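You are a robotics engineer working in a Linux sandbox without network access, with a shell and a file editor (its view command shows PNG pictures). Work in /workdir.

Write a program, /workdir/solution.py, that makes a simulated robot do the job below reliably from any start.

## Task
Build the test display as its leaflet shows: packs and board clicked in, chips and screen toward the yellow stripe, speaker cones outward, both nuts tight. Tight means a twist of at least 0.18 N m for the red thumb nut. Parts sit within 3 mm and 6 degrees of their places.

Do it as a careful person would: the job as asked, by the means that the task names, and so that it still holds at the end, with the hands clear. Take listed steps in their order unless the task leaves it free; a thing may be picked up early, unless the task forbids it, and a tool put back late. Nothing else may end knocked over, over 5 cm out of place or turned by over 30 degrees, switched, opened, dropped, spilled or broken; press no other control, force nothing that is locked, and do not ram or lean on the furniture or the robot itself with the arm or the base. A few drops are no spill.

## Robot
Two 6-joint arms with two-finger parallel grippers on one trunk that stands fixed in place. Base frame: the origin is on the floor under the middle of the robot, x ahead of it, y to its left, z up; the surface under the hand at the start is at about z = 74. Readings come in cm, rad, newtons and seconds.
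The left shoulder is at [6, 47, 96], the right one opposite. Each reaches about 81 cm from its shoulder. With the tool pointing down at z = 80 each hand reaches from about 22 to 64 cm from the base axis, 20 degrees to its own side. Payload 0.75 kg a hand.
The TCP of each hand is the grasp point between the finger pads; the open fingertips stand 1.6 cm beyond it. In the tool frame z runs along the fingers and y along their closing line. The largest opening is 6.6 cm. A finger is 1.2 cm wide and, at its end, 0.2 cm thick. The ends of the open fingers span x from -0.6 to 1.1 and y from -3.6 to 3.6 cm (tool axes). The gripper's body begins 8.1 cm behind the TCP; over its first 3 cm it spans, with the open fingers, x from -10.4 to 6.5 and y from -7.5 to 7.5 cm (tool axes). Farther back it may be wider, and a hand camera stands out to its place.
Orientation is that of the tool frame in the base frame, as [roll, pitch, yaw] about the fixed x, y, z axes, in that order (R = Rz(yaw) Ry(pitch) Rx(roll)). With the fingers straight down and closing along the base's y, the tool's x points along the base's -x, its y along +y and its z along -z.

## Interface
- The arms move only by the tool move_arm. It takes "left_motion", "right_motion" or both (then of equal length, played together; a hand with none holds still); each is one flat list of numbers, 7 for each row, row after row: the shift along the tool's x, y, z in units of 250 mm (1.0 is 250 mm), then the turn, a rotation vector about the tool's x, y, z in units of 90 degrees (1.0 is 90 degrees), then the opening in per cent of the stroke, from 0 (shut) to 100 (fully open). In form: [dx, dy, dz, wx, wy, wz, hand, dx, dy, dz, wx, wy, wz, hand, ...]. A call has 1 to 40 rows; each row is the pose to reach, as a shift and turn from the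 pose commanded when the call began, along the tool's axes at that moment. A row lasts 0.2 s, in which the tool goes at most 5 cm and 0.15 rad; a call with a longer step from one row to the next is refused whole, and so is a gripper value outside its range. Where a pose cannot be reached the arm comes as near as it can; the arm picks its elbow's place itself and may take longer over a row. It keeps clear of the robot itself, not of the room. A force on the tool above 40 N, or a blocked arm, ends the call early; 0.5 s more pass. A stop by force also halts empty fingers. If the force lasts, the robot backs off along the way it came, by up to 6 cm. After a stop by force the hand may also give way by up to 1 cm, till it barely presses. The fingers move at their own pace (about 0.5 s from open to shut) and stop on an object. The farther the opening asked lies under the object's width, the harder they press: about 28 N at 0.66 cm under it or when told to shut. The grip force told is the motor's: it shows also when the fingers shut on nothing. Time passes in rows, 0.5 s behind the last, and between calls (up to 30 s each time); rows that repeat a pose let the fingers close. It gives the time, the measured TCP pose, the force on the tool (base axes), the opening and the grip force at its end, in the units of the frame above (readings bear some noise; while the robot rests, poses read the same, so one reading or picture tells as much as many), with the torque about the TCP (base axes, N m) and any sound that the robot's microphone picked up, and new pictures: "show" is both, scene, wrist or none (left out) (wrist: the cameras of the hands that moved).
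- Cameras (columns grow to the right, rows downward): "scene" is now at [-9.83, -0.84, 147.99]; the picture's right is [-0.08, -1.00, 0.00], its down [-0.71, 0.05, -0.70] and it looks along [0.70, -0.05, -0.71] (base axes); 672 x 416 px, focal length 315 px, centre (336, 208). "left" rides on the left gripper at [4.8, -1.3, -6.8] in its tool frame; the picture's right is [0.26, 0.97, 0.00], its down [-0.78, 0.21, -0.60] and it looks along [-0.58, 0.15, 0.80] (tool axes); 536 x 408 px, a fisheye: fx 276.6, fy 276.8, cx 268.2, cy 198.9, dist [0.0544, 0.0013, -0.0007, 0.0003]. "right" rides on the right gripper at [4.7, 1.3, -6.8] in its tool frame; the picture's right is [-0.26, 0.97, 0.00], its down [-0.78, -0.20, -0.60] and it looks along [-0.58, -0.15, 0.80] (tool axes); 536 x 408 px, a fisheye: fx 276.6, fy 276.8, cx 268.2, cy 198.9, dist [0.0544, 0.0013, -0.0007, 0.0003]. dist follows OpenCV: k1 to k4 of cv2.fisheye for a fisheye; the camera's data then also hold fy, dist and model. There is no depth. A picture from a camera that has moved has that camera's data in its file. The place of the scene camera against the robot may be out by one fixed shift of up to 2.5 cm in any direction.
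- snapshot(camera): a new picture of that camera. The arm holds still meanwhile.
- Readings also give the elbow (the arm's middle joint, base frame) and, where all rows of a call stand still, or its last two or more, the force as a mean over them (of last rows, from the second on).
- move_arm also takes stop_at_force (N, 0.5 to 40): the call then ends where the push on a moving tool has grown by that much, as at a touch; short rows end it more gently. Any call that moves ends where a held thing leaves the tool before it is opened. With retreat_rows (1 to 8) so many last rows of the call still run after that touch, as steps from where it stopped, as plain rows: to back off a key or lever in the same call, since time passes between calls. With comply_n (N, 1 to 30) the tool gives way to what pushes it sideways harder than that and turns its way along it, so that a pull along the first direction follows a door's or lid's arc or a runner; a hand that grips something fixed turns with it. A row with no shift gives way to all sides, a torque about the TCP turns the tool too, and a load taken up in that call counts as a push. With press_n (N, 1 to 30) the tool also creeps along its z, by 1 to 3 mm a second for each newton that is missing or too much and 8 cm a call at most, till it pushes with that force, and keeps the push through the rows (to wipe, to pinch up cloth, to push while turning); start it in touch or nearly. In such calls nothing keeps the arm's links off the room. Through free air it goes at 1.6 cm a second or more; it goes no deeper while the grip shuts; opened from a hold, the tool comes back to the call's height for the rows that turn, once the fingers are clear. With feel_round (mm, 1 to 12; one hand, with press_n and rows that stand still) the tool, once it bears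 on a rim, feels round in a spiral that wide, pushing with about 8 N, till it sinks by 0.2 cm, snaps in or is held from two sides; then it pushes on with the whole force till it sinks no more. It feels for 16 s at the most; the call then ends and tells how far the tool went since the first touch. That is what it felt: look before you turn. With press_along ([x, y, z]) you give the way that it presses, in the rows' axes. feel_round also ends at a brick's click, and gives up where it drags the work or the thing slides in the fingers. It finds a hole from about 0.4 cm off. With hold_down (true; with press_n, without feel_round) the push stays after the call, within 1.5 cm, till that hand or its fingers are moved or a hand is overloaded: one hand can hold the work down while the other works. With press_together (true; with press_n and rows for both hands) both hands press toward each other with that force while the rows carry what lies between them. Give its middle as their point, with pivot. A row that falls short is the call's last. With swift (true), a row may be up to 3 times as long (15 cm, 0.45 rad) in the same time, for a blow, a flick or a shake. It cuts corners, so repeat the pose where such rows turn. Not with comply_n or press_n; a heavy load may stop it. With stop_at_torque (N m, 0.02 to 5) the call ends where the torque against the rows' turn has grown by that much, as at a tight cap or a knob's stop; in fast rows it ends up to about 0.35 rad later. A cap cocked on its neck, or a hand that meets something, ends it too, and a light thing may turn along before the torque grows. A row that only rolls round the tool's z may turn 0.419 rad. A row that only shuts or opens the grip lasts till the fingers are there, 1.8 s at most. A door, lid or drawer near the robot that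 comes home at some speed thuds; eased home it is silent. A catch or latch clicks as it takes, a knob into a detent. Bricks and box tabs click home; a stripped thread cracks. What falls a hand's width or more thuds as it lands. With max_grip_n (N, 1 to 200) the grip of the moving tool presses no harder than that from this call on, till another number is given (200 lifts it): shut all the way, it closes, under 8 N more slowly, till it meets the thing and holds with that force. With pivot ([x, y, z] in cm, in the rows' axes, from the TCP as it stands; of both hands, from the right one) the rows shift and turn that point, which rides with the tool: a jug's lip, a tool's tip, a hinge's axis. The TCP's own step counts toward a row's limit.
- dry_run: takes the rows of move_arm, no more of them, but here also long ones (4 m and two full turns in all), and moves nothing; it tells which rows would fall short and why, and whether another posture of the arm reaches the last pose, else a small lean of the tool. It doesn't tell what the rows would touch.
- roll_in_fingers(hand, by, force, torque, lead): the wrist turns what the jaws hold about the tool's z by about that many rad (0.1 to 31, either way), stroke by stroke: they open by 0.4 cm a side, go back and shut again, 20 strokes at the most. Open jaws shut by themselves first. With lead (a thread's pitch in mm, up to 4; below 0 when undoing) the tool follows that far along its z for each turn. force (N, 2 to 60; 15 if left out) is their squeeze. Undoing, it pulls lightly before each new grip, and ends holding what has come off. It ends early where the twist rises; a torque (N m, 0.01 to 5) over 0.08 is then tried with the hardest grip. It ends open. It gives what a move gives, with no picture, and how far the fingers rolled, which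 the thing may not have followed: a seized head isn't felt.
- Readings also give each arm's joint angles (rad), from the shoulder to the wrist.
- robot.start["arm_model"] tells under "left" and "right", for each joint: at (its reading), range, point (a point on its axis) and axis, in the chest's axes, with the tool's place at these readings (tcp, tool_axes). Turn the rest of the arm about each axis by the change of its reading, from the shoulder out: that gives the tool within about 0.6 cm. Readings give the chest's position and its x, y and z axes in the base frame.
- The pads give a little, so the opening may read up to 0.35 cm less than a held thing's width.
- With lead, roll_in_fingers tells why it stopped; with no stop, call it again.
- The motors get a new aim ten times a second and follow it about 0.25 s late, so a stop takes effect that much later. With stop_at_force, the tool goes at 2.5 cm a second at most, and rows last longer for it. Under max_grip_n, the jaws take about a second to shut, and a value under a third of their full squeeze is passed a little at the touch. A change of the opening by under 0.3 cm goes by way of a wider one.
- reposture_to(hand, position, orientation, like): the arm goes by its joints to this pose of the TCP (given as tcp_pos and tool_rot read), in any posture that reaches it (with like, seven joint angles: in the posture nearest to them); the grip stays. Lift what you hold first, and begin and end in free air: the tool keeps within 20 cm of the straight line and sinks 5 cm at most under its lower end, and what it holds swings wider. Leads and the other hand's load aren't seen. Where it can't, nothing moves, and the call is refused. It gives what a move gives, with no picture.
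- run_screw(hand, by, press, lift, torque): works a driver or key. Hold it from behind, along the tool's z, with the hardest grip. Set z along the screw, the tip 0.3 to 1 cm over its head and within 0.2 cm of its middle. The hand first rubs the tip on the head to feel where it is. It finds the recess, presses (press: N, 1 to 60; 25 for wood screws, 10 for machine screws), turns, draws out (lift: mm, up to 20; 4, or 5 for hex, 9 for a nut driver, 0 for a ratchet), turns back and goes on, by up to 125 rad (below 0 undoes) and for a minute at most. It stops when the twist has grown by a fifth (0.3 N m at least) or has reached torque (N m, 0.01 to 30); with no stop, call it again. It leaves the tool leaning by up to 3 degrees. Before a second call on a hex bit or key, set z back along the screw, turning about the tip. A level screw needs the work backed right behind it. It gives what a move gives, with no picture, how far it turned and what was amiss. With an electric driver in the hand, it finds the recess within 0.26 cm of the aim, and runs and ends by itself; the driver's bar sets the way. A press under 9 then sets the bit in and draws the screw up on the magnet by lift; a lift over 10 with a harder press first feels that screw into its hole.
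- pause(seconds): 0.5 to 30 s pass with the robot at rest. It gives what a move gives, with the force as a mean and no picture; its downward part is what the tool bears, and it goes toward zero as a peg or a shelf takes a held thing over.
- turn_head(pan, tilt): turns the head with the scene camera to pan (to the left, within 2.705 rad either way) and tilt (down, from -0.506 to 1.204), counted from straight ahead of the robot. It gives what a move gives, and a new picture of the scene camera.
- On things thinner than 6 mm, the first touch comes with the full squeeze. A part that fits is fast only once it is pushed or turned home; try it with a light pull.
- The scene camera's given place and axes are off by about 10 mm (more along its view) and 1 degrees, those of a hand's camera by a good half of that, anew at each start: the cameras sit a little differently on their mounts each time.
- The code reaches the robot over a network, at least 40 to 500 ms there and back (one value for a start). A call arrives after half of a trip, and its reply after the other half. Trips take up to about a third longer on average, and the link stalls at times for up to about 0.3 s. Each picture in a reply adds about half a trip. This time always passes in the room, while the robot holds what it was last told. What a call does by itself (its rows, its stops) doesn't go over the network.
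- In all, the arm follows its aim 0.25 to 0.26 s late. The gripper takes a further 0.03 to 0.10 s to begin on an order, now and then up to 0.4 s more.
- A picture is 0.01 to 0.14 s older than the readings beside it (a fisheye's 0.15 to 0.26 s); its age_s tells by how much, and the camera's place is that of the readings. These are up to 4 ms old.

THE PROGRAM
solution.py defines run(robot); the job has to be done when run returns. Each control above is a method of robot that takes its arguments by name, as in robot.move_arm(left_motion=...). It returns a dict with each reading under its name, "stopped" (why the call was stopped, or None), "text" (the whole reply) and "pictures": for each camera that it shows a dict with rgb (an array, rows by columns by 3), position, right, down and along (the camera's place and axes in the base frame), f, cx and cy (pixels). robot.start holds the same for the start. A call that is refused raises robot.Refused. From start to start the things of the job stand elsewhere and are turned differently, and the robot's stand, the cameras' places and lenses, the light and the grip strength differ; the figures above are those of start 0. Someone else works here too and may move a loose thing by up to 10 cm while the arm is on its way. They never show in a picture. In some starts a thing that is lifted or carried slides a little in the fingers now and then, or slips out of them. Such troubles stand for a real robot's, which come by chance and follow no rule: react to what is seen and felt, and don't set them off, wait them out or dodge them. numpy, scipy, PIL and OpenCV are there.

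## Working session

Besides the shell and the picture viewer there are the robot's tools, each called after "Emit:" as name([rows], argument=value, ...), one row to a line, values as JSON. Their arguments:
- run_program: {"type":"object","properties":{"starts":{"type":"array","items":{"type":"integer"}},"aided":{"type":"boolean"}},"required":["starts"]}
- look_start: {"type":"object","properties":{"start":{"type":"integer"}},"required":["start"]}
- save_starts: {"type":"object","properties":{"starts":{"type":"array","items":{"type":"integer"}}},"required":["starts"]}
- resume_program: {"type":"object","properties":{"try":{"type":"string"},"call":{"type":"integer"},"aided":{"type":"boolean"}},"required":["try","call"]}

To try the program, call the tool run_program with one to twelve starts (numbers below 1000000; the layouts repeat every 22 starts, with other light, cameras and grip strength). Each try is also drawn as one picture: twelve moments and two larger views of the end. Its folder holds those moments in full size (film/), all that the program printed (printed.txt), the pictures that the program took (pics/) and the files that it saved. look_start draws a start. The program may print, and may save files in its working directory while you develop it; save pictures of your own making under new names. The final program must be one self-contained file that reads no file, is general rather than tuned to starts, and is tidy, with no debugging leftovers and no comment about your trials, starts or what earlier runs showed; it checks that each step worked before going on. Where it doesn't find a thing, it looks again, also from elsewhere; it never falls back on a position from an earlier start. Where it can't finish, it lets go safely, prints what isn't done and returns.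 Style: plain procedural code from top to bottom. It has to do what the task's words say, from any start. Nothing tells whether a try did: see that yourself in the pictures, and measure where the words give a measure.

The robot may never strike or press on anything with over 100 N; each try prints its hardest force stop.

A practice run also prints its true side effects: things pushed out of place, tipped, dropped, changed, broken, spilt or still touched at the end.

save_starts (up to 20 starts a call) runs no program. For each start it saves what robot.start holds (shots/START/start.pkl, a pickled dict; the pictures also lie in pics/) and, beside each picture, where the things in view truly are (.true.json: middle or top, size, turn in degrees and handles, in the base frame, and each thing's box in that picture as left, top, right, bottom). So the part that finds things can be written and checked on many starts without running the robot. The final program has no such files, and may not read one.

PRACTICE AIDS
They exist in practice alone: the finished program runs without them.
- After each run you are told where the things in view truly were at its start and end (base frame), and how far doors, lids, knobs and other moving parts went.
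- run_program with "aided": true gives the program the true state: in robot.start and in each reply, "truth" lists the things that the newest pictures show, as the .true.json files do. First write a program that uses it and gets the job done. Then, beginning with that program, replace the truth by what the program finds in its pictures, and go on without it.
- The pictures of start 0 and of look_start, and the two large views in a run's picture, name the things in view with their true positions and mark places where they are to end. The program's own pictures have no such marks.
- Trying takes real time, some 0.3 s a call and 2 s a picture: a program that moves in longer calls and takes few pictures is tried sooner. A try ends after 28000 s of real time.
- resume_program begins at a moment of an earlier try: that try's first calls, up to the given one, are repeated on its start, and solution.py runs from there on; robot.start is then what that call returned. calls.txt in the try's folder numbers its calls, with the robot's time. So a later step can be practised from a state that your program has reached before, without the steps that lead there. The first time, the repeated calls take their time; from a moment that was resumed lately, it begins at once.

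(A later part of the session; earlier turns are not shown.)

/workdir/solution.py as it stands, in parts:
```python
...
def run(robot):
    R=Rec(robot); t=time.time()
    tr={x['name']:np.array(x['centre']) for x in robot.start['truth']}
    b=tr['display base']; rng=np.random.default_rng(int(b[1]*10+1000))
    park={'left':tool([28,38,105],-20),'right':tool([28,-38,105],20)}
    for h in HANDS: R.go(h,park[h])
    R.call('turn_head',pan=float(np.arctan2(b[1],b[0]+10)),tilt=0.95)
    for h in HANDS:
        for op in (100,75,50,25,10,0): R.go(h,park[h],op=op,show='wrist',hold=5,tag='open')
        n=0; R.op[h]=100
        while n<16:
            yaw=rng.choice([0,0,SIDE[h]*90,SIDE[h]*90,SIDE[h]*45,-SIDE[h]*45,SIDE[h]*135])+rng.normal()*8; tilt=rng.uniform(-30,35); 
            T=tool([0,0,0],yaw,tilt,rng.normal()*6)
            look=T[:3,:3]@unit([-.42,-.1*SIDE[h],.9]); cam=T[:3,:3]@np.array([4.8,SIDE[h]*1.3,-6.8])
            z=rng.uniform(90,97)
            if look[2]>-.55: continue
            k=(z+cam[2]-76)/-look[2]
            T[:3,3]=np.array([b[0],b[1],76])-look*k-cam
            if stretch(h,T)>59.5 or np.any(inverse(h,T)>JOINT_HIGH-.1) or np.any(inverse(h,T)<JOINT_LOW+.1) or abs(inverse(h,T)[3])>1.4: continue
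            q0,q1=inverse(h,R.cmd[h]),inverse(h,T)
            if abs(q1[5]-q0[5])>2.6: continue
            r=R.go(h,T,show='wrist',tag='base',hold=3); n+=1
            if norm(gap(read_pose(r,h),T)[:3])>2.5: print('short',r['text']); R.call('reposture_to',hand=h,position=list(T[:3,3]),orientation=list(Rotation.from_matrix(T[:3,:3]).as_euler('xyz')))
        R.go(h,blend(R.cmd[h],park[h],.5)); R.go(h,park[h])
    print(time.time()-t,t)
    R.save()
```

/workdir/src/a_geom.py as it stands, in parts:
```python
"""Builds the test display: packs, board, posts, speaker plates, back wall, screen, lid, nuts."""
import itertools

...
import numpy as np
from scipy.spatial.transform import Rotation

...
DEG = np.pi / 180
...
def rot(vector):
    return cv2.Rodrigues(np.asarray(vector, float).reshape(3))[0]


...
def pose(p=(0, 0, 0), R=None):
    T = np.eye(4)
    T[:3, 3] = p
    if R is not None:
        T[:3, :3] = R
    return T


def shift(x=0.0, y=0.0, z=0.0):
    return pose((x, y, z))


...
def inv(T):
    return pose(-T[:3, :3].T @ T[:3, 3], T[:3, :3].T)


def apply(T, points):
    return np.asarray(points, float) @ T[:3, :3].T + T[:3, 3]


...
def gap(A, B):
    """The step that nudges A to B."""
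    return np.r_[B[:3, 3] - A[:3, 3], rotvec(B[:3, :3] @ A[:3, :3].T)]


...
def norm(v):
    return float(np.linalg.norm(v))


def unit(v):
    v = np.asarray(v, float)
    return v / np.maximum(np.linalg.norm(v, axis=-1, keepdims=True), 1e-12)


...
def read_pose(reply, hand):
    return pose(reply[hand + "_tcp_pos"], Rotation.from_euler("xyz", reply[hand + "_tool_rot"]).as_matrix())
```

View /workdir/v/m.png

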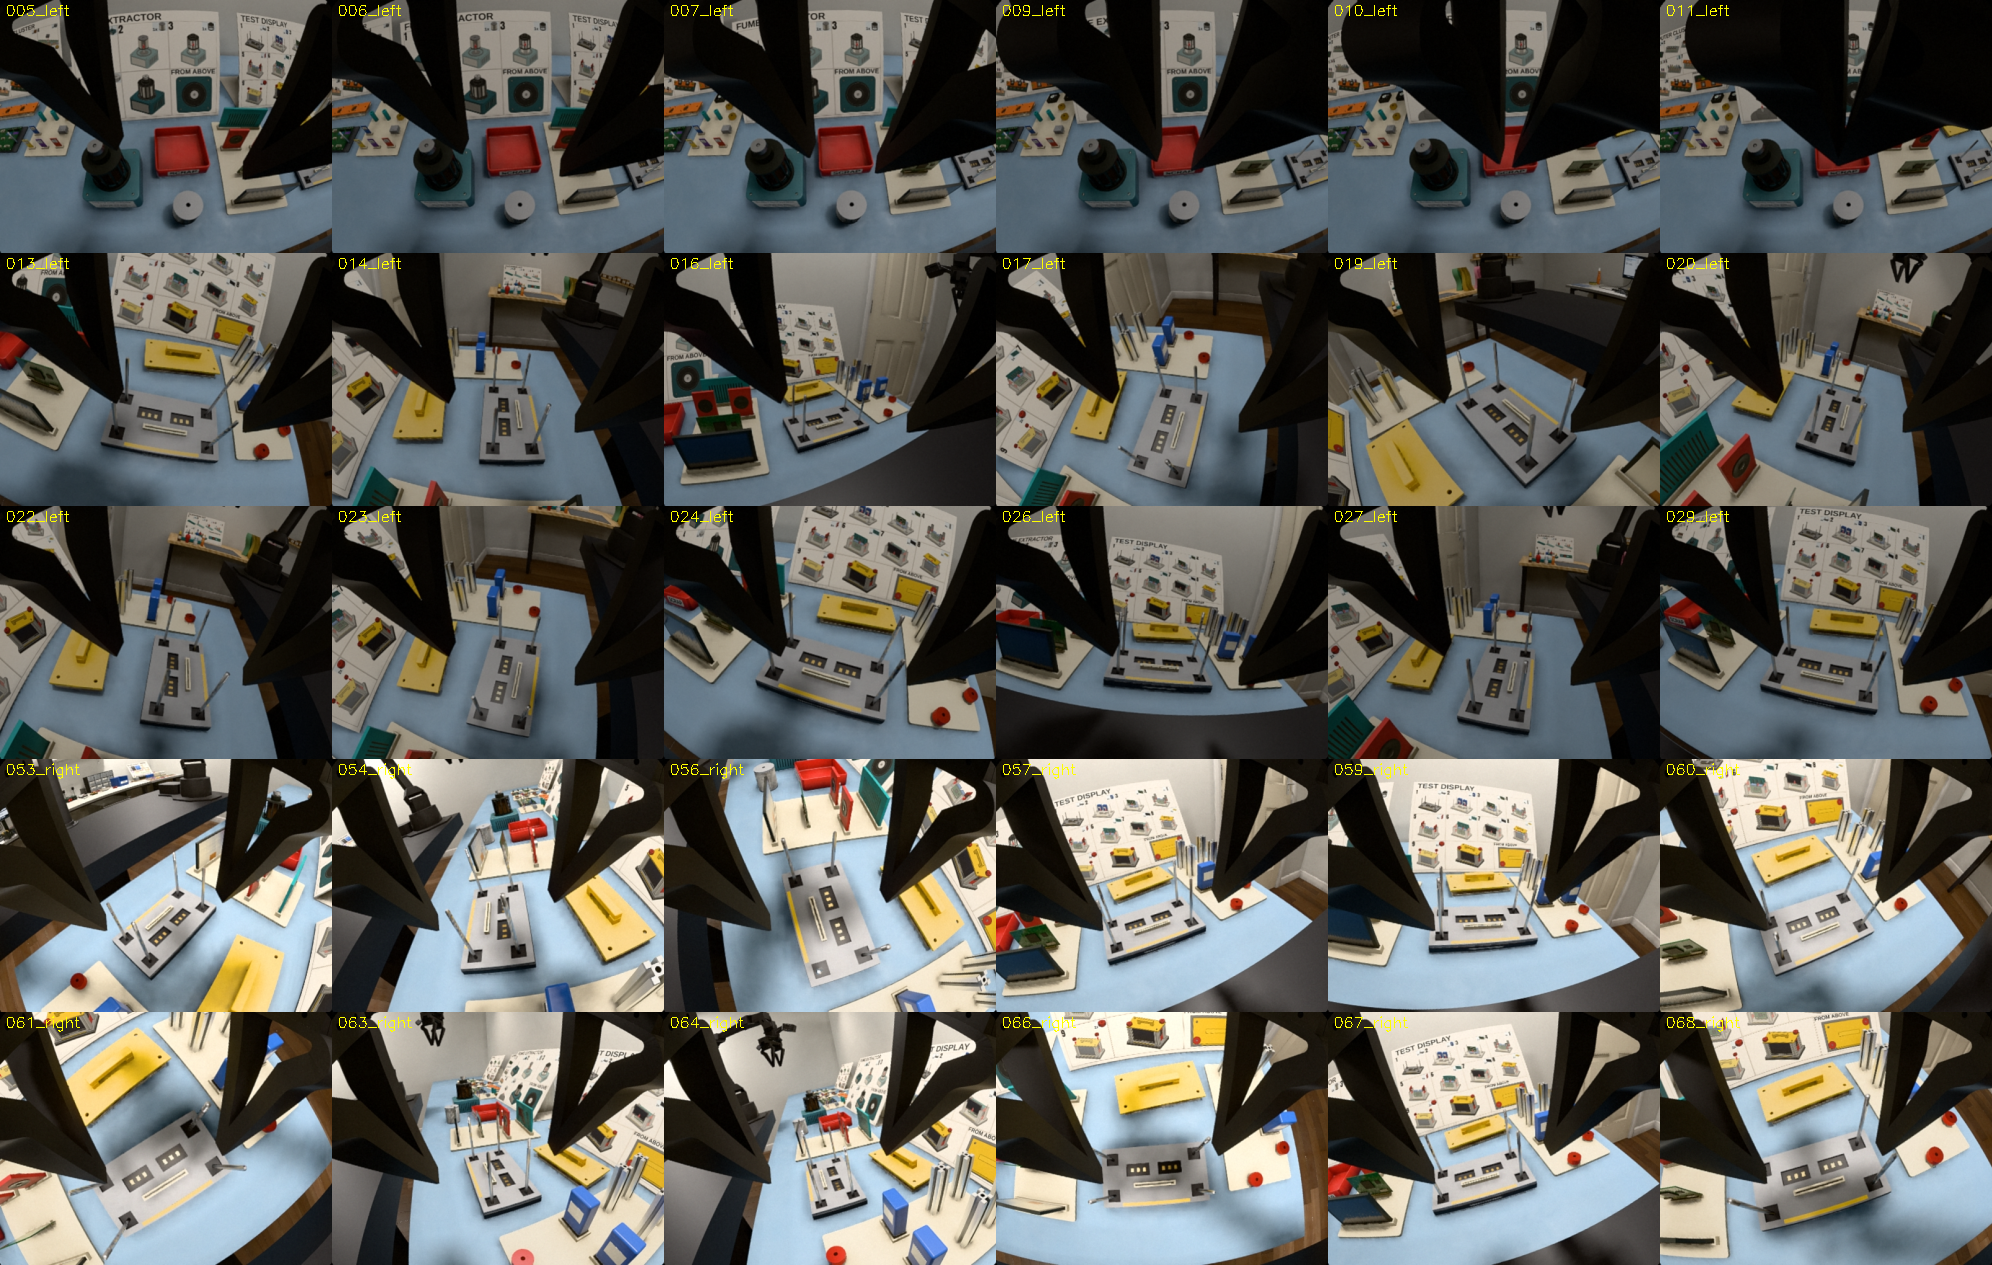

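```bash
cd /workdir; python3 - <<'EOF'
import cv2,numpy as np
def crop(f,x0,y0,x1,y1,s,g=1.0):
    im=cv2.rotate(cv2.imread(f),cv2.ROTATE_180)[y0:y1,x0:x1]
    im=(255*(im/255.)**g).astype(np.uint8)
    return cv2.resize(im,None,fx=s,fy=s,interpolation=cv2.INTER_CUBIC)
a=crop('runs/003_start0/pics/010_left.png',110,200,420,400,3.2,.7)
b=crop('runs/003_start0/pics/013_left.png',170,50,480,250,3.2,.7)
c=crop('runs/005_start11/pics/063_right.png',150,200,460,400,3.2)
d=crop('runs/003_start0/pics/020_left.png',130,40,440,240,3.2,.7)
cv2.imwrite('v/m.png',np.vstack([np.hstack([a,b]),np.hstack([c,d])]))
EOF
```

```text
(no output)
```

View /workdir/v/m.png

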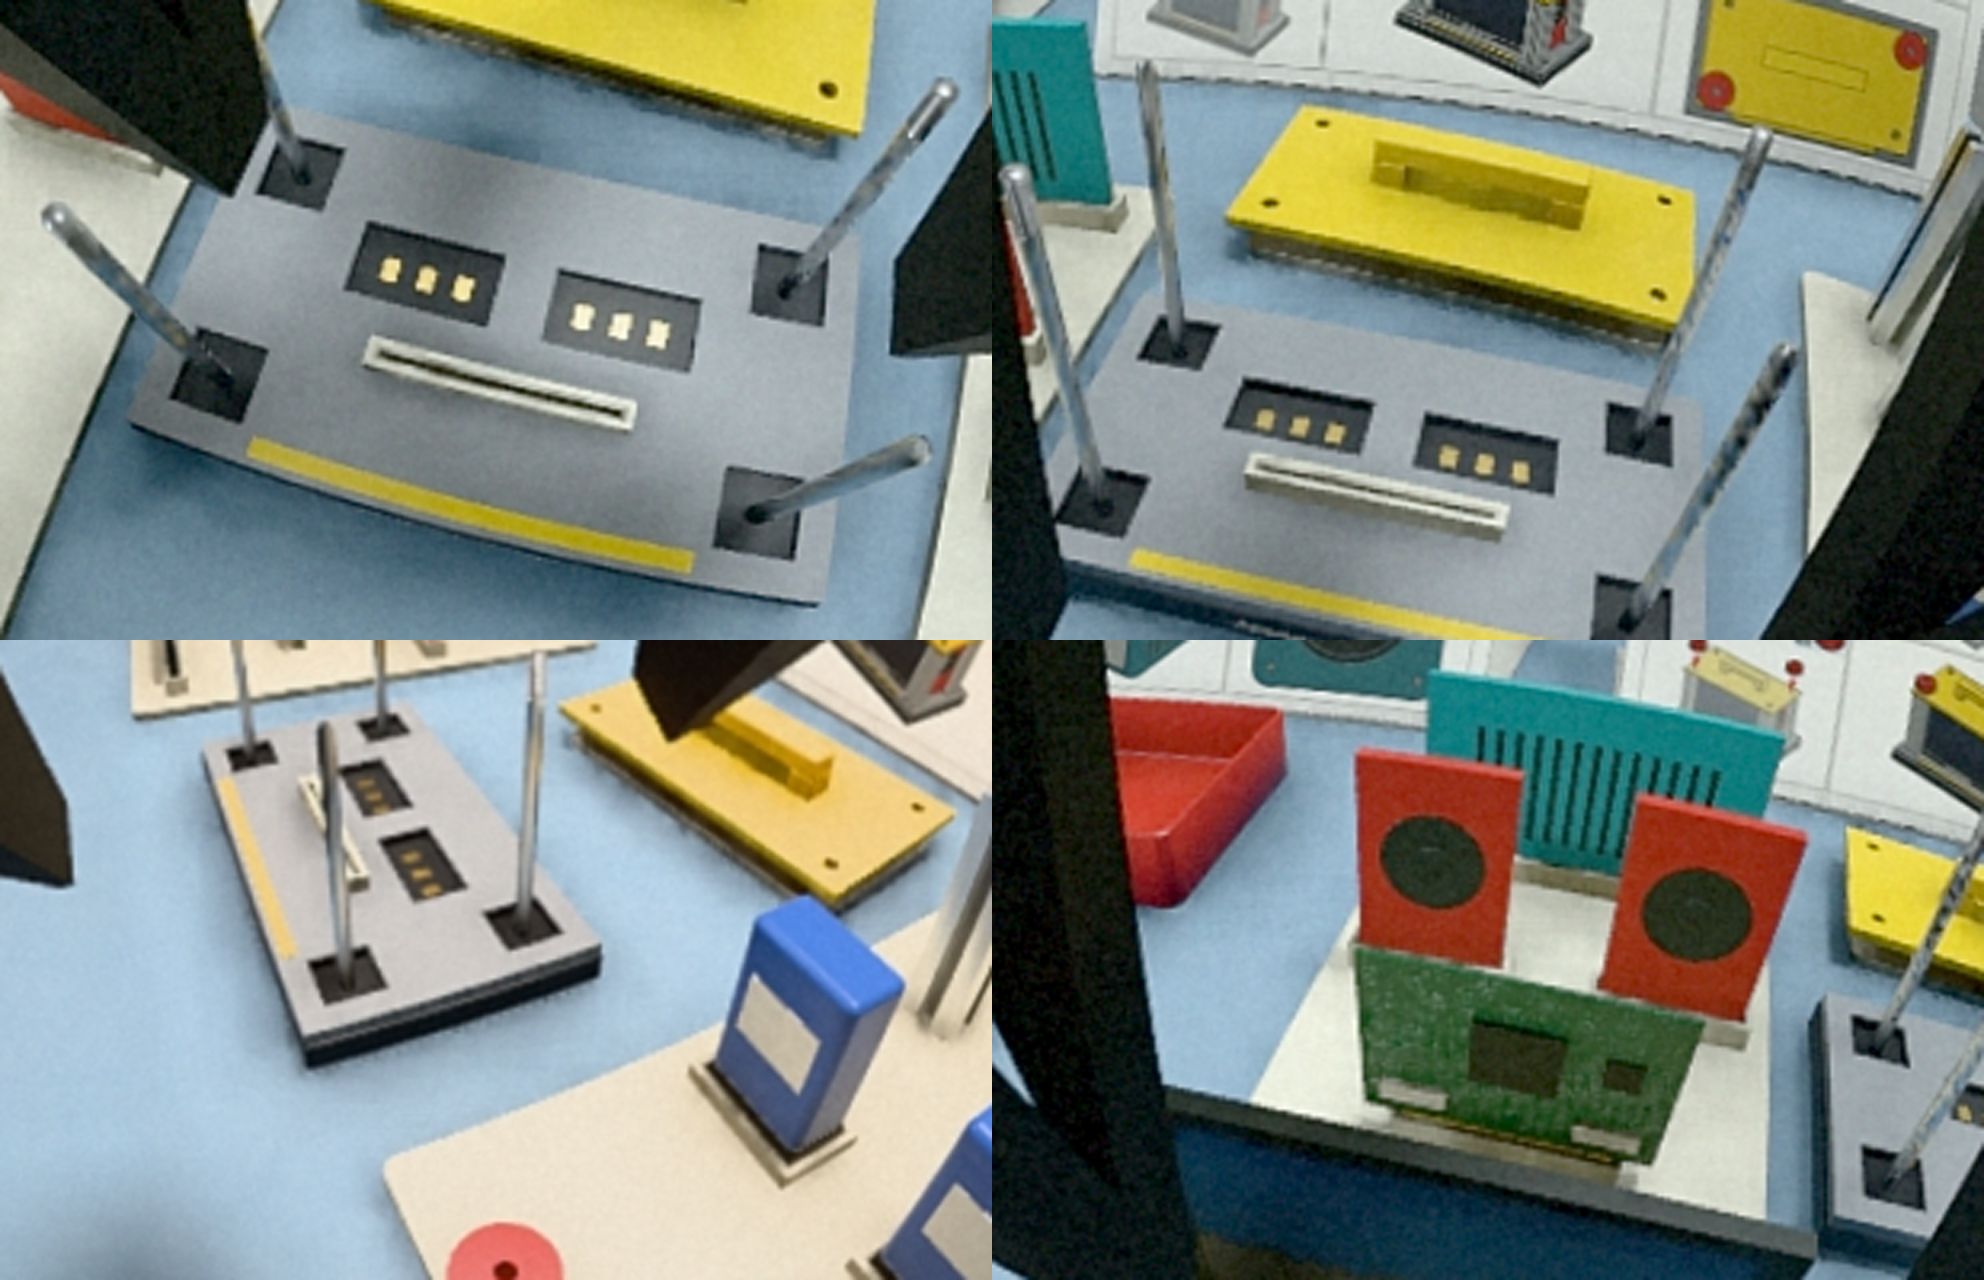

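```bash
cd /workdir; sed -i 's/^from scipy.spatial.transform import Rotation/from scipy.spatial import ConvexHull\nfrom scipy.spatial.transform import Rotation/; s/^import itertools/import itertools\nfrom types import SimpleNamespace as Record/' src/a_geom.py
cat > src/b_solid.py <<'EOF'

# ----------------------------------------------------------------------------------------------
# Shapes made of convex solids
# ----------------------------------------------------------------------------------------------
def solid(points, colour, edged=True):
    """The convex hull of the points, with its faces and edges."""
    points = np.asarray(points, float)
    hull = ConvexHull(points)
    planes, face = np.unique(np.round(hull.equations, 5) + 0.0, axis=0, return_inverse=True)
    face, edges = face.ravel(), []
    for i, corners in enumerate(hull.simplices):
        for k, j in enumerate(hull.neighbors[i]):
            if edged and j > i and face[i] != face[j]:
                a, b = np.delete(corners, k)
                edges.append(np.r_[points[a], points[b], planes[face[i], :3], planes[face[j], :3]])
    return Record(points=points, planes=planes, edges=np.array(edges).reshape(-1, 12), colour=np.array(colour, float))


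def box(xs, ys, zs, colour, edged=True):
    return solid(list(itertools.product(xs, ys, zs)), colour, edged)


def both(half, middle=0.0):
    return middle - half, middle + half


def disc(x, y, rings, colour, sides=12, edged=True):
    """A body of revolution about a vertical axis, from (radius, height) pairs."""
    turns = np.arange(sides) * 2 * np.pi / sides
    return solid([(x + r * np.cos(a), y + r * np.sin(a), z) for r, z in rings for a in turns], colour, edged)


def face_disc(y, z, radius, xs, colour, sides=24):
    turns = np.arange(sides) * 2 * np.pi / sides
    return solid([(x, y + radius * np.cos(a), z + radius * np.sin(a)) for x in xs for a in turns], colour)


def frame(xs, ys, inner_xs, inner_ys, zs, colour):
    return [box((xs[0], inner_xs[0]), ys, zs, colour), box((inner_xs[1], xs[1]), ys, zs, colour),
            box(inner_xs, (ys[0], inner_ys[0]), zs, colour), box(inner_xs, (inner_ys[1], ys[1]), zs, colour)]


def pocketed(xs, ys, zs, pockets, colour):
    """A plate with rectangular pockets (xs, ys) right through it, cut into strips."""
    cuts, solids = sorted({*ys, *(y for _, pys in pockets for y in pys)}), []
    for y0, y1 in zip(cuts, cuts[1:]):
        inside = sorted(pxs for pxs, pys in pockets if pys[0] <= y0 and y1 <= pys[1])
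        stops = [xs[0], *(x for pxs in inside for x in pxs), xs[1]]
        solids += [box(stops[i:i + 2], (y0, y1), zs, colour) for i in range(0, len(stops), 2)]
    return solids


def shape(solids):
    points = np.vstack([s.points for s in solids])
    low, high = points.min(0), points.max(0)
    return Record(solids=solids, low=low, high=high, middle=(low + high) / 2, radius=norm(high - low) / 2,
                  edges=np.vstack([s.edges for s in solids]))


def thing(name, form, T):
    return Record(name=name, shape=form, T=T)


def cast(origin, rays, things):
    """What the rays meet first: distance, index of the thing, colour and normal of the face."""
    nearness, owner = np.zeros(len(rays)), np.full(len(rays), -1)
    colour, normal = np.zeros((len(rays), 3)), np.zeros((len(rays), 3))
    for index, item in enumerate(things):
        R, form = item.T[:3, :3], item.shape
        eye, local = (origin - item.T[:3, 3]) @ R, rays @ R
        local[np.abs(local) < 1e-9] = 1e-9
        low, high = (form.low - 1e-3 - eye) / local, (form.high + 1e-3 - eye) / local
        far = np.maximum(low, high).min(1)
        chosen = np.flatnonzero((np.minimum(low, high).max(1) < far) & (far > 0))
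        if not len(chosen):
            continue
        local = local[chosen].T
        for s in form.solids:
            height = s.planes[:, :3] @ eye + s.planes[:, 3]
            front = height > 0
            if not front.any():
                continue
            closeness = (s.planes[:, :3] / -np.where(np.abs(height) < 1e-9, -1e-9, height)[:, None]) @ local
            entry = closeness[front].min(0)
            hit = np.flatnonzero(entry > np.maximum(closeness[~front].max(0, initial=0), nearness[chosen]))
            if len(hit):
                at = chosen[hit]
                nearness[at], owner[at], colour[at] = entry[hit], index, s.colour
                normal[at] = s.planes[front, :3][closeness[front][:, hit].argmin(0)] @ R.T
    return 1 / np.maximum(nearness, 1e-4), owner, colour, normal

EOF
cat > src/d_vision.py <<'EOF'

# ----------------------------------------------------------------------------------------------
# Pictures, and fitting the shapes' edges to them
# ----------------------------------------------------------------------------------------------
def make_view(picture):
    T = pose(picture["position"], np.column_stack([picture["right"], picture["down"], picture["along"]]))
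    U, _, V = np.linalg.svd(T[:3, :3])
    T[:3, :3] = U @ V
    rgb = np.asarray(picture["rgb"], np.float32)
    return Record(T=T, rgb=rgb, smooth=cv2.GaussianBlur(rgb, (0, 0), 0.6), slopes={},
                  focal=np.array([picture["f"], picture.get("fy", picture["f"])]),
                  centre=np.array([picture["cx"], picture["cy"]]) - 0.5, dist=picture.get("dist"))


def bend(view, angle):
    a2, k = angle * angle, view.dist
    return angle * (1 + a2 * (k[0] + a2 * (k[1] + a2 * (k[2] + a2 * k[3]))))


def project(view, points):
    local = (np.asarray(points, float) - view.T[:3, 3]) @ view.T[:3, :3]
    if view.dist is None:
        return local[..., :2] / np.maximum(local[..., 2:], 1e-3) * view.focal + view.centre
    r = np.maximum(np.linalg.norm(local[..., :2], axis=-1, keepdims=True), 1e-9)
    return local[..., :2] / r * bend(view, np.minimum(np.arctan2(r, local[..., 2:]), 1.7)) * view.focal + view.centre


def rays_of(view, pixels):
    xy = (np.asarray(pixels, float) - view.centre) / view.focal
    r = np.maximum(np.linalg.norm(xy, axis=-1, keepdims=True), 1e-9)
    angle = np.arctan(r) if view.dist is None else r
    if view.dist is not None:
        for _ in range(6):
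            angle = angle * r / bend(view, angle)
    return np.concatenate([xy / r * np.sin(angle), np.cos(angle)], -1) @ view.T[:3, :3].T


def on_level(view, pixels, z):
    rays = rays_of(view, pixels)
    return view.T[:3, 3] + rays * (z - view.T[2, 3]) / np.minimum(rays[..., 2:], -1e-3)


def in_picture(view, pixels, margin=4):
    height, width = view.rgb.shape[:2]
    inside = (pixels.min(-1) > margin) & (pixels[..., 0] < width - margin) & (pixels[..., 1] < height - margin)
    return inside & (np.linalg.norm(pixels - view.centre, axis=-1) < (1e4 if view.dist is None else 315))


def pixel_values(image, pixels):
    flat = pixels.reshape(-1, 2).astype(np.float32)
    flat = np.vstack([flat, np.zeros((-len(flat) % 512, 2), np.float32)]).reshape(-1, 512, 2)
    values = cv2.remap(image, flat, None, cv2.INTER_LINEAR, borderMode=cv2.BORDER_REPLICATE)
    return values.reshape(flat.shape[0] * 512, -1)[:pixels.size // 2].reshape(*pixels.shape[:-1], -1)


def pixel_shifts(view, points):
    """How each point's pixel moves as the point moves: N x 2 x 3."""
    here = project(view, points)
    return here, np.stack([(project(view, points + e * 1e-3) - here) * 1e3 for e in np.eye(3)], -1)


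def lit(colour, normal):
    return colour * (0.66 + 0.34 * np.maximum(normal[:, 2:], 0) + 0.12 * np.minimum(normal[:, 2:], 0))


def edge_marks(view, wanted, others, spacing=4.0):
    """Points on the visible edges of the wanted things, with the step in colour expected across each."""
    eye, parts = view.T[:3, 3], []
    for index, item in enumerate(wanted):
        edges = item.shape.edges
        sight = apply(inv(item.T), eye) - edges[:, :3]
        first, second = (sight * edges[:, 6:9]).sum(1) > 0, (sight * edges[:, 9:]).sum(1) > 0
        edges = edges[(first != second) | (first & ((edges[:, 6:9] * edges[:, 9:]).sum(1) < 0.8))]
        ends = project(view, apply(item.T, edges[:, :6].reshape(-1, 2, 3)))
        length = np.minimum(np.linalg.norm(ends[:, 1] - ends[:, 0], axis=1), 600) / spacing
        count = np.floor(length + (np.arange(len(edges)) * 0.618) % 1).astype(int)
        which = np.repeat(np.arange(len(edges)), count)
        share = (np.arange(len(which)) - np.repeat(np.cumsum(count) - count, count) + 0.5) / count[which]
        along = edges[which, 3:6] - edges[which, :3]
        local = edges[which, :3] + along * share[:, None]
        parts.append((np.full(len(which), index), local, apply(item.T, local), unit(along) @ item.T[:3, :3].T))
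    owner, local, points, along = (np.concatenate(p) for p in zip(*parts))
    pixels, shifts = pixel_shifts(view, points)
    keep = in_picture(view, pixels)
    owner, local, points, along, pixels, shifts = (a[keep] for a in (owner, local, points, along, pixels, shifts))
    across = unit(np.einsum("nij,nj->ni", shifts, along))[:, ::-1] * [1, -1]
    sides = np.array([-0.5, 0.5, -1.8, 1.8])[:, None, None]
    distance, hit, colour, normal = cast(eye, rays_of(view, pixels + sides * across).reshape(-1, 3), wanted + others)
    shade = lit(colour, normal).reshape(4, -1, 3)
    distance, hit, normal = distance.reshape(4, -1), hit.reshape(4, -1), normal.reshape(4, -1, 3)
    behind = distance - np.linalg.norm(points - eye, axis=1)
    seen = ((hit[:2] == owner) & (np.abs(behind[:2]) < 0.3)).any(0) & (behind[:2].min(0) > -0.4)
    seen &= ~((hit[2:] != owner) & (behind[2:] < -0.6)).any(0)
    step = (shade[1] + shade[3] - shade[0] - shade[2]) / 2 / (shade.mean((0, 2))[:, None] + 30)
    size = np.linalg.norm(step, axis=1)
    crease = ((normal[0] * normal[1]).sum(1) < 0.8) | (np.abs(behind[0] - behind[1]) > 1.0)
    sure = (np.linalg.norm(shade[1] - shade[0], axis=1) > 0.2 * (shade.mean((0, 2)) + 30)) & (size > 0.2)
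    keep = seen & (sure | crease)
    weight = np.where(sure, np.clip(size * 1.6, 0.5, 1.0), 0.35)
    return Record(owner=owner[keep], local=local[keep], across=across[keep], step=unit(step[keep]), sure=sure[keep],
                  weight=weight[keep])


def strength(slope, step, sure):
    """How well a slope in colour (last axis) tells of the expected edge, from 0 to 1."""
    size = np.sqrt((slope * slope).sum(-1)) + 1e-6
    agreed = np.maximum((slope * step).sum(-1), 0)
    value = np.where(sure, agreed * agreed / size, size)
    return value, value * value / (value * value + 0.05 ** 2)


def slope_image(view, blur):
    if blur not in view.slopes:
        image = cv2.GaussianBlur(view.rgb, (0, 0), blur)
        level = (image.mean(2, keepdims=True) + 25) / (blur / 1.3)
        view.slopes[blur] = np.concatenate([np.gradient(image, axis=1) / level, np.gradient(image, axis=0) / level],
                                           2).reshape(-1, 6)
    return view.slopes[blur]


def freedom(slide, twist, axes=None):
    """How far a pose may be off: one column for each way, shifts in cm and turns in degrees about the axes."""
    axes = np.eye(3) if axes is None else axes[:3, :3]
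    columns = np.kron(np.eye(2), axes) * np.r_[np.broadcast_to(slide, 3), np.broadcast_to(twist, 3) * DEG]
    return columns[:, np.abs(columns).sum(0) > 0]


def loose(things, ways, pivot=None, share=None):
    """Things that may be off together, turning about the pivot; None among them stands for the camera."""
    if pivot is None:
        pivot = apply(things[0].T, things[0].shape.middle)
    return Record(things=things, ways=ways, pivot=np.array(pivot, float))


def displace(view, wanted, starts, groups, values):
    """Sets the camera and the things to their start poses, moved by each group's values."""
    for item, T in starts:
        item.T = T
    for group, part in zip(groups, np.split(values, np.cumsum([g.ways.shape[1] for g in groups])[:-1])):
        step = group.ways @ part
        move = pose(group.pivot + step[:3], rot(step[3:])) @ pose(-group.pivot)
        for item in group.things:
            item.T = move @ item.T


def mark_motion(view, wanted, marks, groups):
    """The marks' pixels, and how they move with the groups' values."""
    frames = np.array([item.T for item in wanted])[marks.owner]
    points = np.einsum("nij,nj->ni", frames[:, :3, :3], marks.local) + frames[:, :3, 3]
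    pixels, shifts = pixel_shifts(view, points)
    columns = []
    for group in groups:
        moved = np.array([any(item is t for t in group.things) for item in wanted], float)[marks.owner]
        moved -= any(t is view for t in group.things)
        full = np.concatenate([shifts, np.cross((points - group.pivot)[:, None], shifts)], 2)
        columns.append(full @ group.ways * moved[:, None, None])
    return pixels, np.concatenate(columns, 2)


def hunt(view, pixels, motion, marks, count):
    """Searches the likely values for the few that lay the marks on edges."""
    pick = np.unique(np.linspace(0, len(pixels) - 1, 260).astype(int))
    pixels, motion, weight = pixels[pick], motion[pick], marks.weight[pick] / marks.weight[pick].sum()
    across, step, sure = marks.across[pick].astype(np.float32), marks.step[pick].astype(np.float32), marks.sure[pick]
    rows = np.einsum("ni,nik->nk", across, motion)
    power, ways = np.linalg.eigh(rows.T @ (rows * weight[:, None]))
    power = np.sqrt(np.maximum(power, 1e-9))
    height, width = view.rgb.shape[:2]
    dice = np.random.default_rng(0)

    def rate(values, blur):
        spots = np.rint(pixels + (values @ motion.reshape(-1, len(power)).T).reshape(len(values), -1, 2)).astype(int)
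        slopes = slope_image(view, blur)[np.clip(spots[..., 1], 0, height - 1) * width + np.clip(spots[..., 0], 0, width - 1)]
        slope = slopes[..., :3] * across[:, :1] + slopes[..., 3:] * across[:, 1:]
        return strength(slope * 0.6, step, sure)[1] @ weight - 0.006 * (values * values).sum(1)

    tries = int(np.clip(np.prod(np.maximum(power / 1.2, 1)) * 3, 100, 2500))
    values = np.vstack([np.zeros(len(power)), (dice.normal(size=(tries, len(power))) * 1.2 * (power > 1.2)) @ ways.T])
    for blur, keep, reach in ((3.0, 6 * count, 3.0), (3.0, 4 * count, 2.0), (2.0, 3 * count, 1.5), (2.0, count, 0.0)):
        order = np.argsort(-np.concatenate([rate(v, blur) for v in np.array_split(values, len(values) // 300 + 1)]))
        places, best = values[order] @ ways * power, []
        free = np.ones(len(order), bool)
        while len(best) < keep and free.any():
            best.append(np.argmax(free))
            free &= np.linalg.norm(places - places[best[-1]], axis=1) > 3.0
        values = values[order[best]]
        if reach:
            jitter = dice.normal(size=(20, len(values), len(power))) * np.minimum(0.6 * reach / power, 0.5) @ ways.T
            values = np.vstack([values, (values + jitter).reshape(-1, len(power))])
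    return values


def snap(view, pixels, motion, marks, values, reaches):
    """Moves the values till the marks lie on the nearest fitting edges; also gives each mark's quality."""
    offsets = np.arange(-7, 7.1, 0.5)
    along = marks.across[:, ::-1] * [1, -1]
    line = pixels[:, None] + offsets[:, None] * marks.across[:, None]
    profile = sum(pixel_values(view.smooth, line + k * along[:, None]) for k in (-1.2, 0, 1.2)) / 3
    slope = profile[:, 2:] - profile[:, :-2]
    level = (profile[:, 2:] + profile[:, :-2]).mean(2) / 2 + 25
    value, _ = strength(slope, marks.step[:, None], marks.sure[:, None])
    _, score = strength(slope / level[..., None], marks.step[:, None], marks.sure[:, None])
    before, here, after = value[:, :-2], value[:, 1:-1], value[:, 2:]
    score = score[:, 1:-1] * ((here >= before) & (here > after))
    spots = offsets[2:-2] + 0.25 * np.clip((after - before) / np.maximum(2 * here - before - after, 1e-6), -1, 1)
    rows, change = np.einsum("ni,nik->nk", marks.across, motion), np.zeros(len(values))
    for reach in reaches:
        pull = score * np.exp(-0.5 * ((spots - (rows @ change)[:, None]) / reach) ** 2)
        best = pull.argmax(1)[:, None]
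        weight = np.take_along_axis(pull, best, 1)[:, 0] * marks.weight / max(reach, 1.0) ** 2
        information = rows.T @ (rows * weight[:, None]) + np.eye(len(values))
        change = np.linalg.solve(information, rows.T @ (weight * np.take_along_axis(spots, best, 1)[:, 0]) - values)
    quality = (score * np.exp(-0.5 * (spots - (rows @ change)[:, None]) ** 2)).max(1)
    return values + change, quality, information, np.take_along_axis(spots, best, 1)[:, 0] - rows @ change


def fit(view, wanted, others, groups, search=4):
    """Moves the loose groups so that the wanted things' edges lie on the picture's."""
    movers = {id(t): t for g in groups for t in g.things}.values()
    starts = [(t, t.T) for t in movers]
    values = np.zeros(sum(g.ways.shape[1] for g in groups))
    result = Record(score=0.0, count=0, scores=np.zeros(len(wanted)), counts=np.zeros(len(wanted)), values=values,
                    spread=np.eye(len(values)))
    marks = edge_marks(view, wanted, others)
    if len(marks.owner) < 8:
        return result
    if search:
        rated = []
        for values in hunt(view, *mark_motion(view, wanted, marks, groups), marks, search):
            for reaches in ((3, 3, 2, 2), (2, 1.5, 1, 1)):
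                displace(view, wanted, starts, groups, values)
                values, quality, _, _ = snap(view, *mark_motion(view, wanted, marks, groups), marks, values, reaches)
            rated.append((np.average(quality, weights=marks.weight) - 0.004 * values @ values, values))
        values = max(rated, key=lambda r: r[0])[1]
    for reaches in ((2.5, 2, 1.5, 1), (1.2, 1, 0.8, 0.8)):
        displace(view, wanted, starts, groups, values)
        if search or reaches[0] < 2:
            marks = edge_marks(view, wanted, others, 3.0)
        if len(marks.owner) < 8:
            return result
        values, quality, information, misses = snap(view, *mark_motion(view, wanted, marks, groups), marks, values, reaches)
    displace(view, wanted, starts, groups, values)
    counts = np.bincount(marks.owner, marks.weight, len(wanted))
    return Record(score=float(np.average(quality, weights=marks.weight)), count=counts.sum(), counts=counts,
                  scores=np.bincount(marks.owner, quality * marks.weight, len(wanted)) / np.maximum(counts, 1e-6),
                  values=values, spread=np.linalg.inv(information), marks=marks, quality=quality, misses=misses)

EOF
cat > dev/lib.py <<'EOF'
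import sys,glob,pickle,time,os
os.environ.setdefault('OPENBLAS_NUM_THREADS','1')
import numpy as np
np.set_printoptions(precision=2,suppress=True,linewidth=200)
_src=''.join(open(f).read() for f in sorted(glob.glob('/workdir/src/[a-z]_*.py')))
open('/tmp/_all.py','w').write(_src)
exec(compile(_src,'/tmp/_all.py','exec'))
def overlay(view,wanted,others,scale=2,crop=None,gamma=.75,res=None,flip=True,spacing=3.):
    im=(255*(view.rgb/255)**gamma).astype(np.uint8)[...,::-1]
    im=cv2.resize(im,None,fx=scale,fy=scale,interpolation=cv2.INTER_CUBIC)
    m=res.marks if res is not None and hasattr(res,'marks') else edge_marks(view,wanted,others,spacing)
    if len(m.owner):
        F=np.array([i.T for i in wanted])[m.owner]; P=np.einsum('nij,nj->ni',F[:,:3,:3],m.local)+F[:,:3,3]
        px=(project(view,P)+.5)*scale-.5
        for i,p in enumerate(px):
            c=(0,255,0) if res is None or not hasattr(res,'quality') or res.quality[i]>.4 else (255,0,255)
            cv2.circle(im,tuple(int(x) for x in np.rint(p*16)),int(16*.4*min(scale,2.5)) ,c,-1,cv2.LINE_AA,4)
    if crop is not None:
        c,(w,h)=crop; c=(project(view,np.array(c))*scale)
        im=cv2.getRectSubPix(im,(w,h),(float(round(c[0])),float(round(c[1]))))
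    return cv2.rotate(im,cv2.ROTATE_180) if flip and view.dist is not None else im
def tile(ims,cols,out='/workdir/v/m.png',labels=None):
    h=max(i.shape[0] for i in ims); w=max(i.shape[1] for i in ims)
    ims=[cv2.copyMakeBorder(i,0,h-i.shape[0],0,w-i.shape[1],0) for i in ims]
    if labels:
        for im,l in zip(ims,labels):
            cv2.putText(im,str(l),(4,14),0,.45,(0,0,0),3); cv2.putText(im,str(l),(4,14),0,.45,(0,255,255),1)
    while len(ims)%cols: ims.append(ims[0]*0)
    cv2.imwrite(out,np.vstack([np.hstack(ims[i:i+cols]) for i in range(0,len(ims),cols)]))
def rectify(view,T,us,vs,res=40):
    # plane x,y of T
    U,V=np.meshgrid(np.arange(us[0],us[1],1/res),np.arange(vs[0],vs[1],1/res))
    P=apply(T,np.stack([U,V,0*U],-1))
    return cv2.remap(view.rgb,project(view,P).astype(np.float32),None,cv2.INTER_CUBIC)
EOF
cat > dev/pm.py <<'EOF'
# parametric models for measuring
from lib import *
GREY,DARK,BLACK,WHITE,YELLOW,GOLD,STEEL=(150,152,162),(62,62,68),(22,22,24),(225,222,205),(225,190,50),(230,190,110),(150,150,150)
BLUE,RED,TEAL,GREEN,ALU,CREAM,TABLE=(40,90,200),(205,45,40),(30,140,145),(40,95,45),(190,190,188),(225,218,198),(150,185,215)
BP=dict(h=1.6,dep=.4,rx=3.,ry=6.8,pw=1.06,sx=1.1,sy=2.5,sw=1.06,sl=1.96,bx=-1.4,bw=.35,bl=3.45,bh=.5,biw=.12,bil=3.2,stx0=-4.7,stx1=-4.1,stl=5.5,rr=.25,top=11.6,tip=.5,tr=.12,cw=.25,cl=.25,cp=1.,ch=.1,ox=5.,oy=8.8)
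def base_shape(p):
    p=Record(**p); f=p.h-p.dep
    pockets=[(both(p.pw,a*p.rx),both(p.pw,b*p.ry)) for a in(-1,1) for b in(-1,1)]+[(both(p.sw,p.sx),both(p.sl,b*p.sy)) for b in(-1,1)]
    S=[box(both(p.ox),both(p.oy),(0,f),DARK)]+pocketed(both(p.ox),both(p.oy),(f,p.h),pockets,GREY)
    S+=frame(both(p.bw,p.bx),both(p.bl),both(p.biw,p.bx),both(p.bil),(p.h,p.h+p.bh),WHITE)
    S+=[box(both(p.biw,p.bx),both(p.bil),(p.h,p.h+p.bh-.05),DARK)]
    S+=[box((p.stx0,p.stx1),both(p.stl),(p.h,p.h+.01),YELLOW)]
    S+=[box(both(p.cw,p.sx),both(p.cl,b*p.sy+k*p.cp),(f,f+p.ch),GOLD) for b in(-1,1) for k in(-1,0,1)]
    S+=[disc(a*p.rx,b*p.ry,[(p.rr,f),(p.rr,p.top-p.tip),(p.tr,p.top)],STEEL) for a in(-1,1) for b in(-1,1)]
    return shape(S)
table=thing('table',shape([box((0,90),(-90,90),(70,74),TABLE,False)]),np.eye(4))
def fingers(T,w):
    S=[solid([(x,s*(w/2+y),z) for x,y,z in [(-.6,0,1.6),(.6,0,1.6),(-.6,.2,1.6),(.6,.2,1.6),(-2,0,-6),(2,0,-6),(-2,3.5,-6),(2,3.5,-6)]],BLACK) for s in(-1,1)]
    return thing('fingers',shape(S),T)
EOF
cat > dev/t1.py <<'EOF'
from pm import *
B=base_shape(BP); out=[]; ims=[];labs=[]
for run in ['005_start1','005_start2','005_start11']:
    L=pickle.load(open(f'/workdir/runs/{run}/log.pkl','rb'))
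    b=[x for x in L[0][2]['truth'] if x['name']=='display base'][0]['centre']
    base=thing('base',B,shift(b[0],b[1],74))
    for i,(name,kw,r,m) in enumerate(L):
        if m and m['tag']=='base':
            h=list(r['pictures'])[0]; v=make_view(r['pictures'][h]); T0=v.T.copy(); Tt=read_pose(r,h)
            f=fingers(Tt,r[h+'_gripper_width']); t=time.time()
            res=fit(v,[base],[f,table],[loose([v,f],freedom(.5,2.5),Tt[:3,3])],search=6)
            print(run,i,h,'%.2f %4d %.2fs'%(res.score,res.count,time.time()-t),gap(T0,v.T)[:3],gap(T0,v.T)[3:]/DEG)
            out.append((run,i,h,v.T,res.score))
            if i%8==0: ims.append(overlay(v,[base],[f,table],1.2,res=res)); labs.append((run,i,round(res.score,2)))
pickle.dump(out,open('/workdir/dev/baseposes.pkl','wb'))
tile(ims[:9],3,labels=labs)
EOF
cd dev; python3 t1.py | awk 'NR%3==0'
```

```text
005_start1 12 left 0.72  811 0.15s [-0.06 -0.25  0.08] [ 1.56 -1.53 -0.56]
005_start1 15 left 0.69  794 0.15s [-0.16 -0.4   0.1 ] [ 1.67 -1.81 -0.39]
005_start1 18 left 0.64  950 0.16s [-0.18 -0.3  -0.04] [ 1.35 -1.65 -0.86]
005_start1 21 left 0.65  882 0.15s [-0.16 -0.19  0.04] [ 1.24 -1.29 -1.3 ]
005_start1 24 left 0.71  699 0.13s [-0.1  -0.47  0.46] [ 0.67 -1.06 -1.01]
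005_start1 35 right 0.51  949 0.16s [ 0.19 -0.25  0.13] [-3.28 -0.76  0.35]
005_start1 38 right 0.58 1017 0.16s [ 0.44 -0.2   0.09] [-3.07 -0.3  -0.06]
005_start1 41 right 0.66  760 0.15s [ 0.26 -0.02  0.36] [-2.7  -0.71 -0.34]
005_start1 44 right 0.66  717 0.14s [ 0.09 -0.19  0.41] [-3.02 -0.77  0.05]
005_start1 47 right 0.55  731 0.14s [ 0.1  -0.18  0.33] [-2.53  0.99  1.56]
005_start2 10 left 0.68  677 0.15s [0.13 0.32 0.37] [ 0.49 -0.69 -2.41]
005_start2 13 left 0.59  866 0.15s [-0.62  0.75  0.45] [ 1.57 -1.37 -2.88]
005_start2 16 left 0.64  765 0.14s [0.42 0.76 0.31] [ 0.22 -0.94 -2.6 ]
005_start2 19 left 0.66  695 0.13s [-0.43  0.31  1.04] [ 1.15  0.32 -2.67]
005_start2 22 left 0.63 1070 0.18s [-0.84  0.27  0.23] [ 0.83 -1.35 -2.65]
005_start2 25 left 0.64 1077 0.17s [-0.52  0.36  0.4 ] [ 0.48 -0.78 -2.65]
005_start2 36 right 0.64  850 0.16s [-0.38  0.22  0.19] [-0.34 -0.24 -3.41]
005_start2 39 right 0.61  708 0.13s [0.4  0.46 1.37] [ 1.33  2.03 -2.87]
005_start2 42 right 0.52  845 0.16s [-0.53  0.36  0.26] [ 0.21  0.4  -2.82]
005_start2 45 right 0.62  917 0.16s [-0.54 -0.2  -0.14] [ 0.25 -0.2  -3.29]
005_start2 48 right 0.59  813 0.16s [-0.39  0.07  0.31] [-0.91  0.44 -3.04]
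005_start11 11 left 0.67  795 0.14s [ 0.25 -1.18 -1.18] [-0.62 -2.98  1.37]
005_start11 14 left 0.72 1097 0.17s [-0.17 -1.5  -0.63] [-0.6  -2.93  1.31]
005_start11 17 left 0.71  646 0.13s [ 0.08 -1.08 -1.17] [-1.14 -3.44  1.16]
005_start11 20 left 0.70  901 0.14s [ 0.38 -1.14 -0.88] [-0.95 -2.96  1.04]
005_start11 23 left 0.65  767 0.14s [-0.11 -0.64 -0.35] [-1.7  -0.44 -1.02]
005_start11 34 right 0.68  562 0.12s [ 0.12  0.12 -0.02] [ 0.77  2.28 -1.43]
005_start11 37 right 0.70  781 0.15s [ 0.24 -0.44 -0.37] [-0.67  0.99 -1.71]
005_start11 40 right 0.68  863 0.16s [ 0.16 -0.51 -0.4 ] [-0.45  1.02 -2.15]
005_start11 43 right 0.70  843 0.15s [ 0.34 -0.42 -0.27] [-0.82  1.27 -1.48]
005_start11 46 right 0.67  623 0.13s [ 0.08  0.06 -0.01] [ 0.71  2.35 -1.55]
005_start11 49 right 0.68  921 0.17s [ 0.2  -0.25 -0.34] [-0.72  1.48 -2.  ]
```

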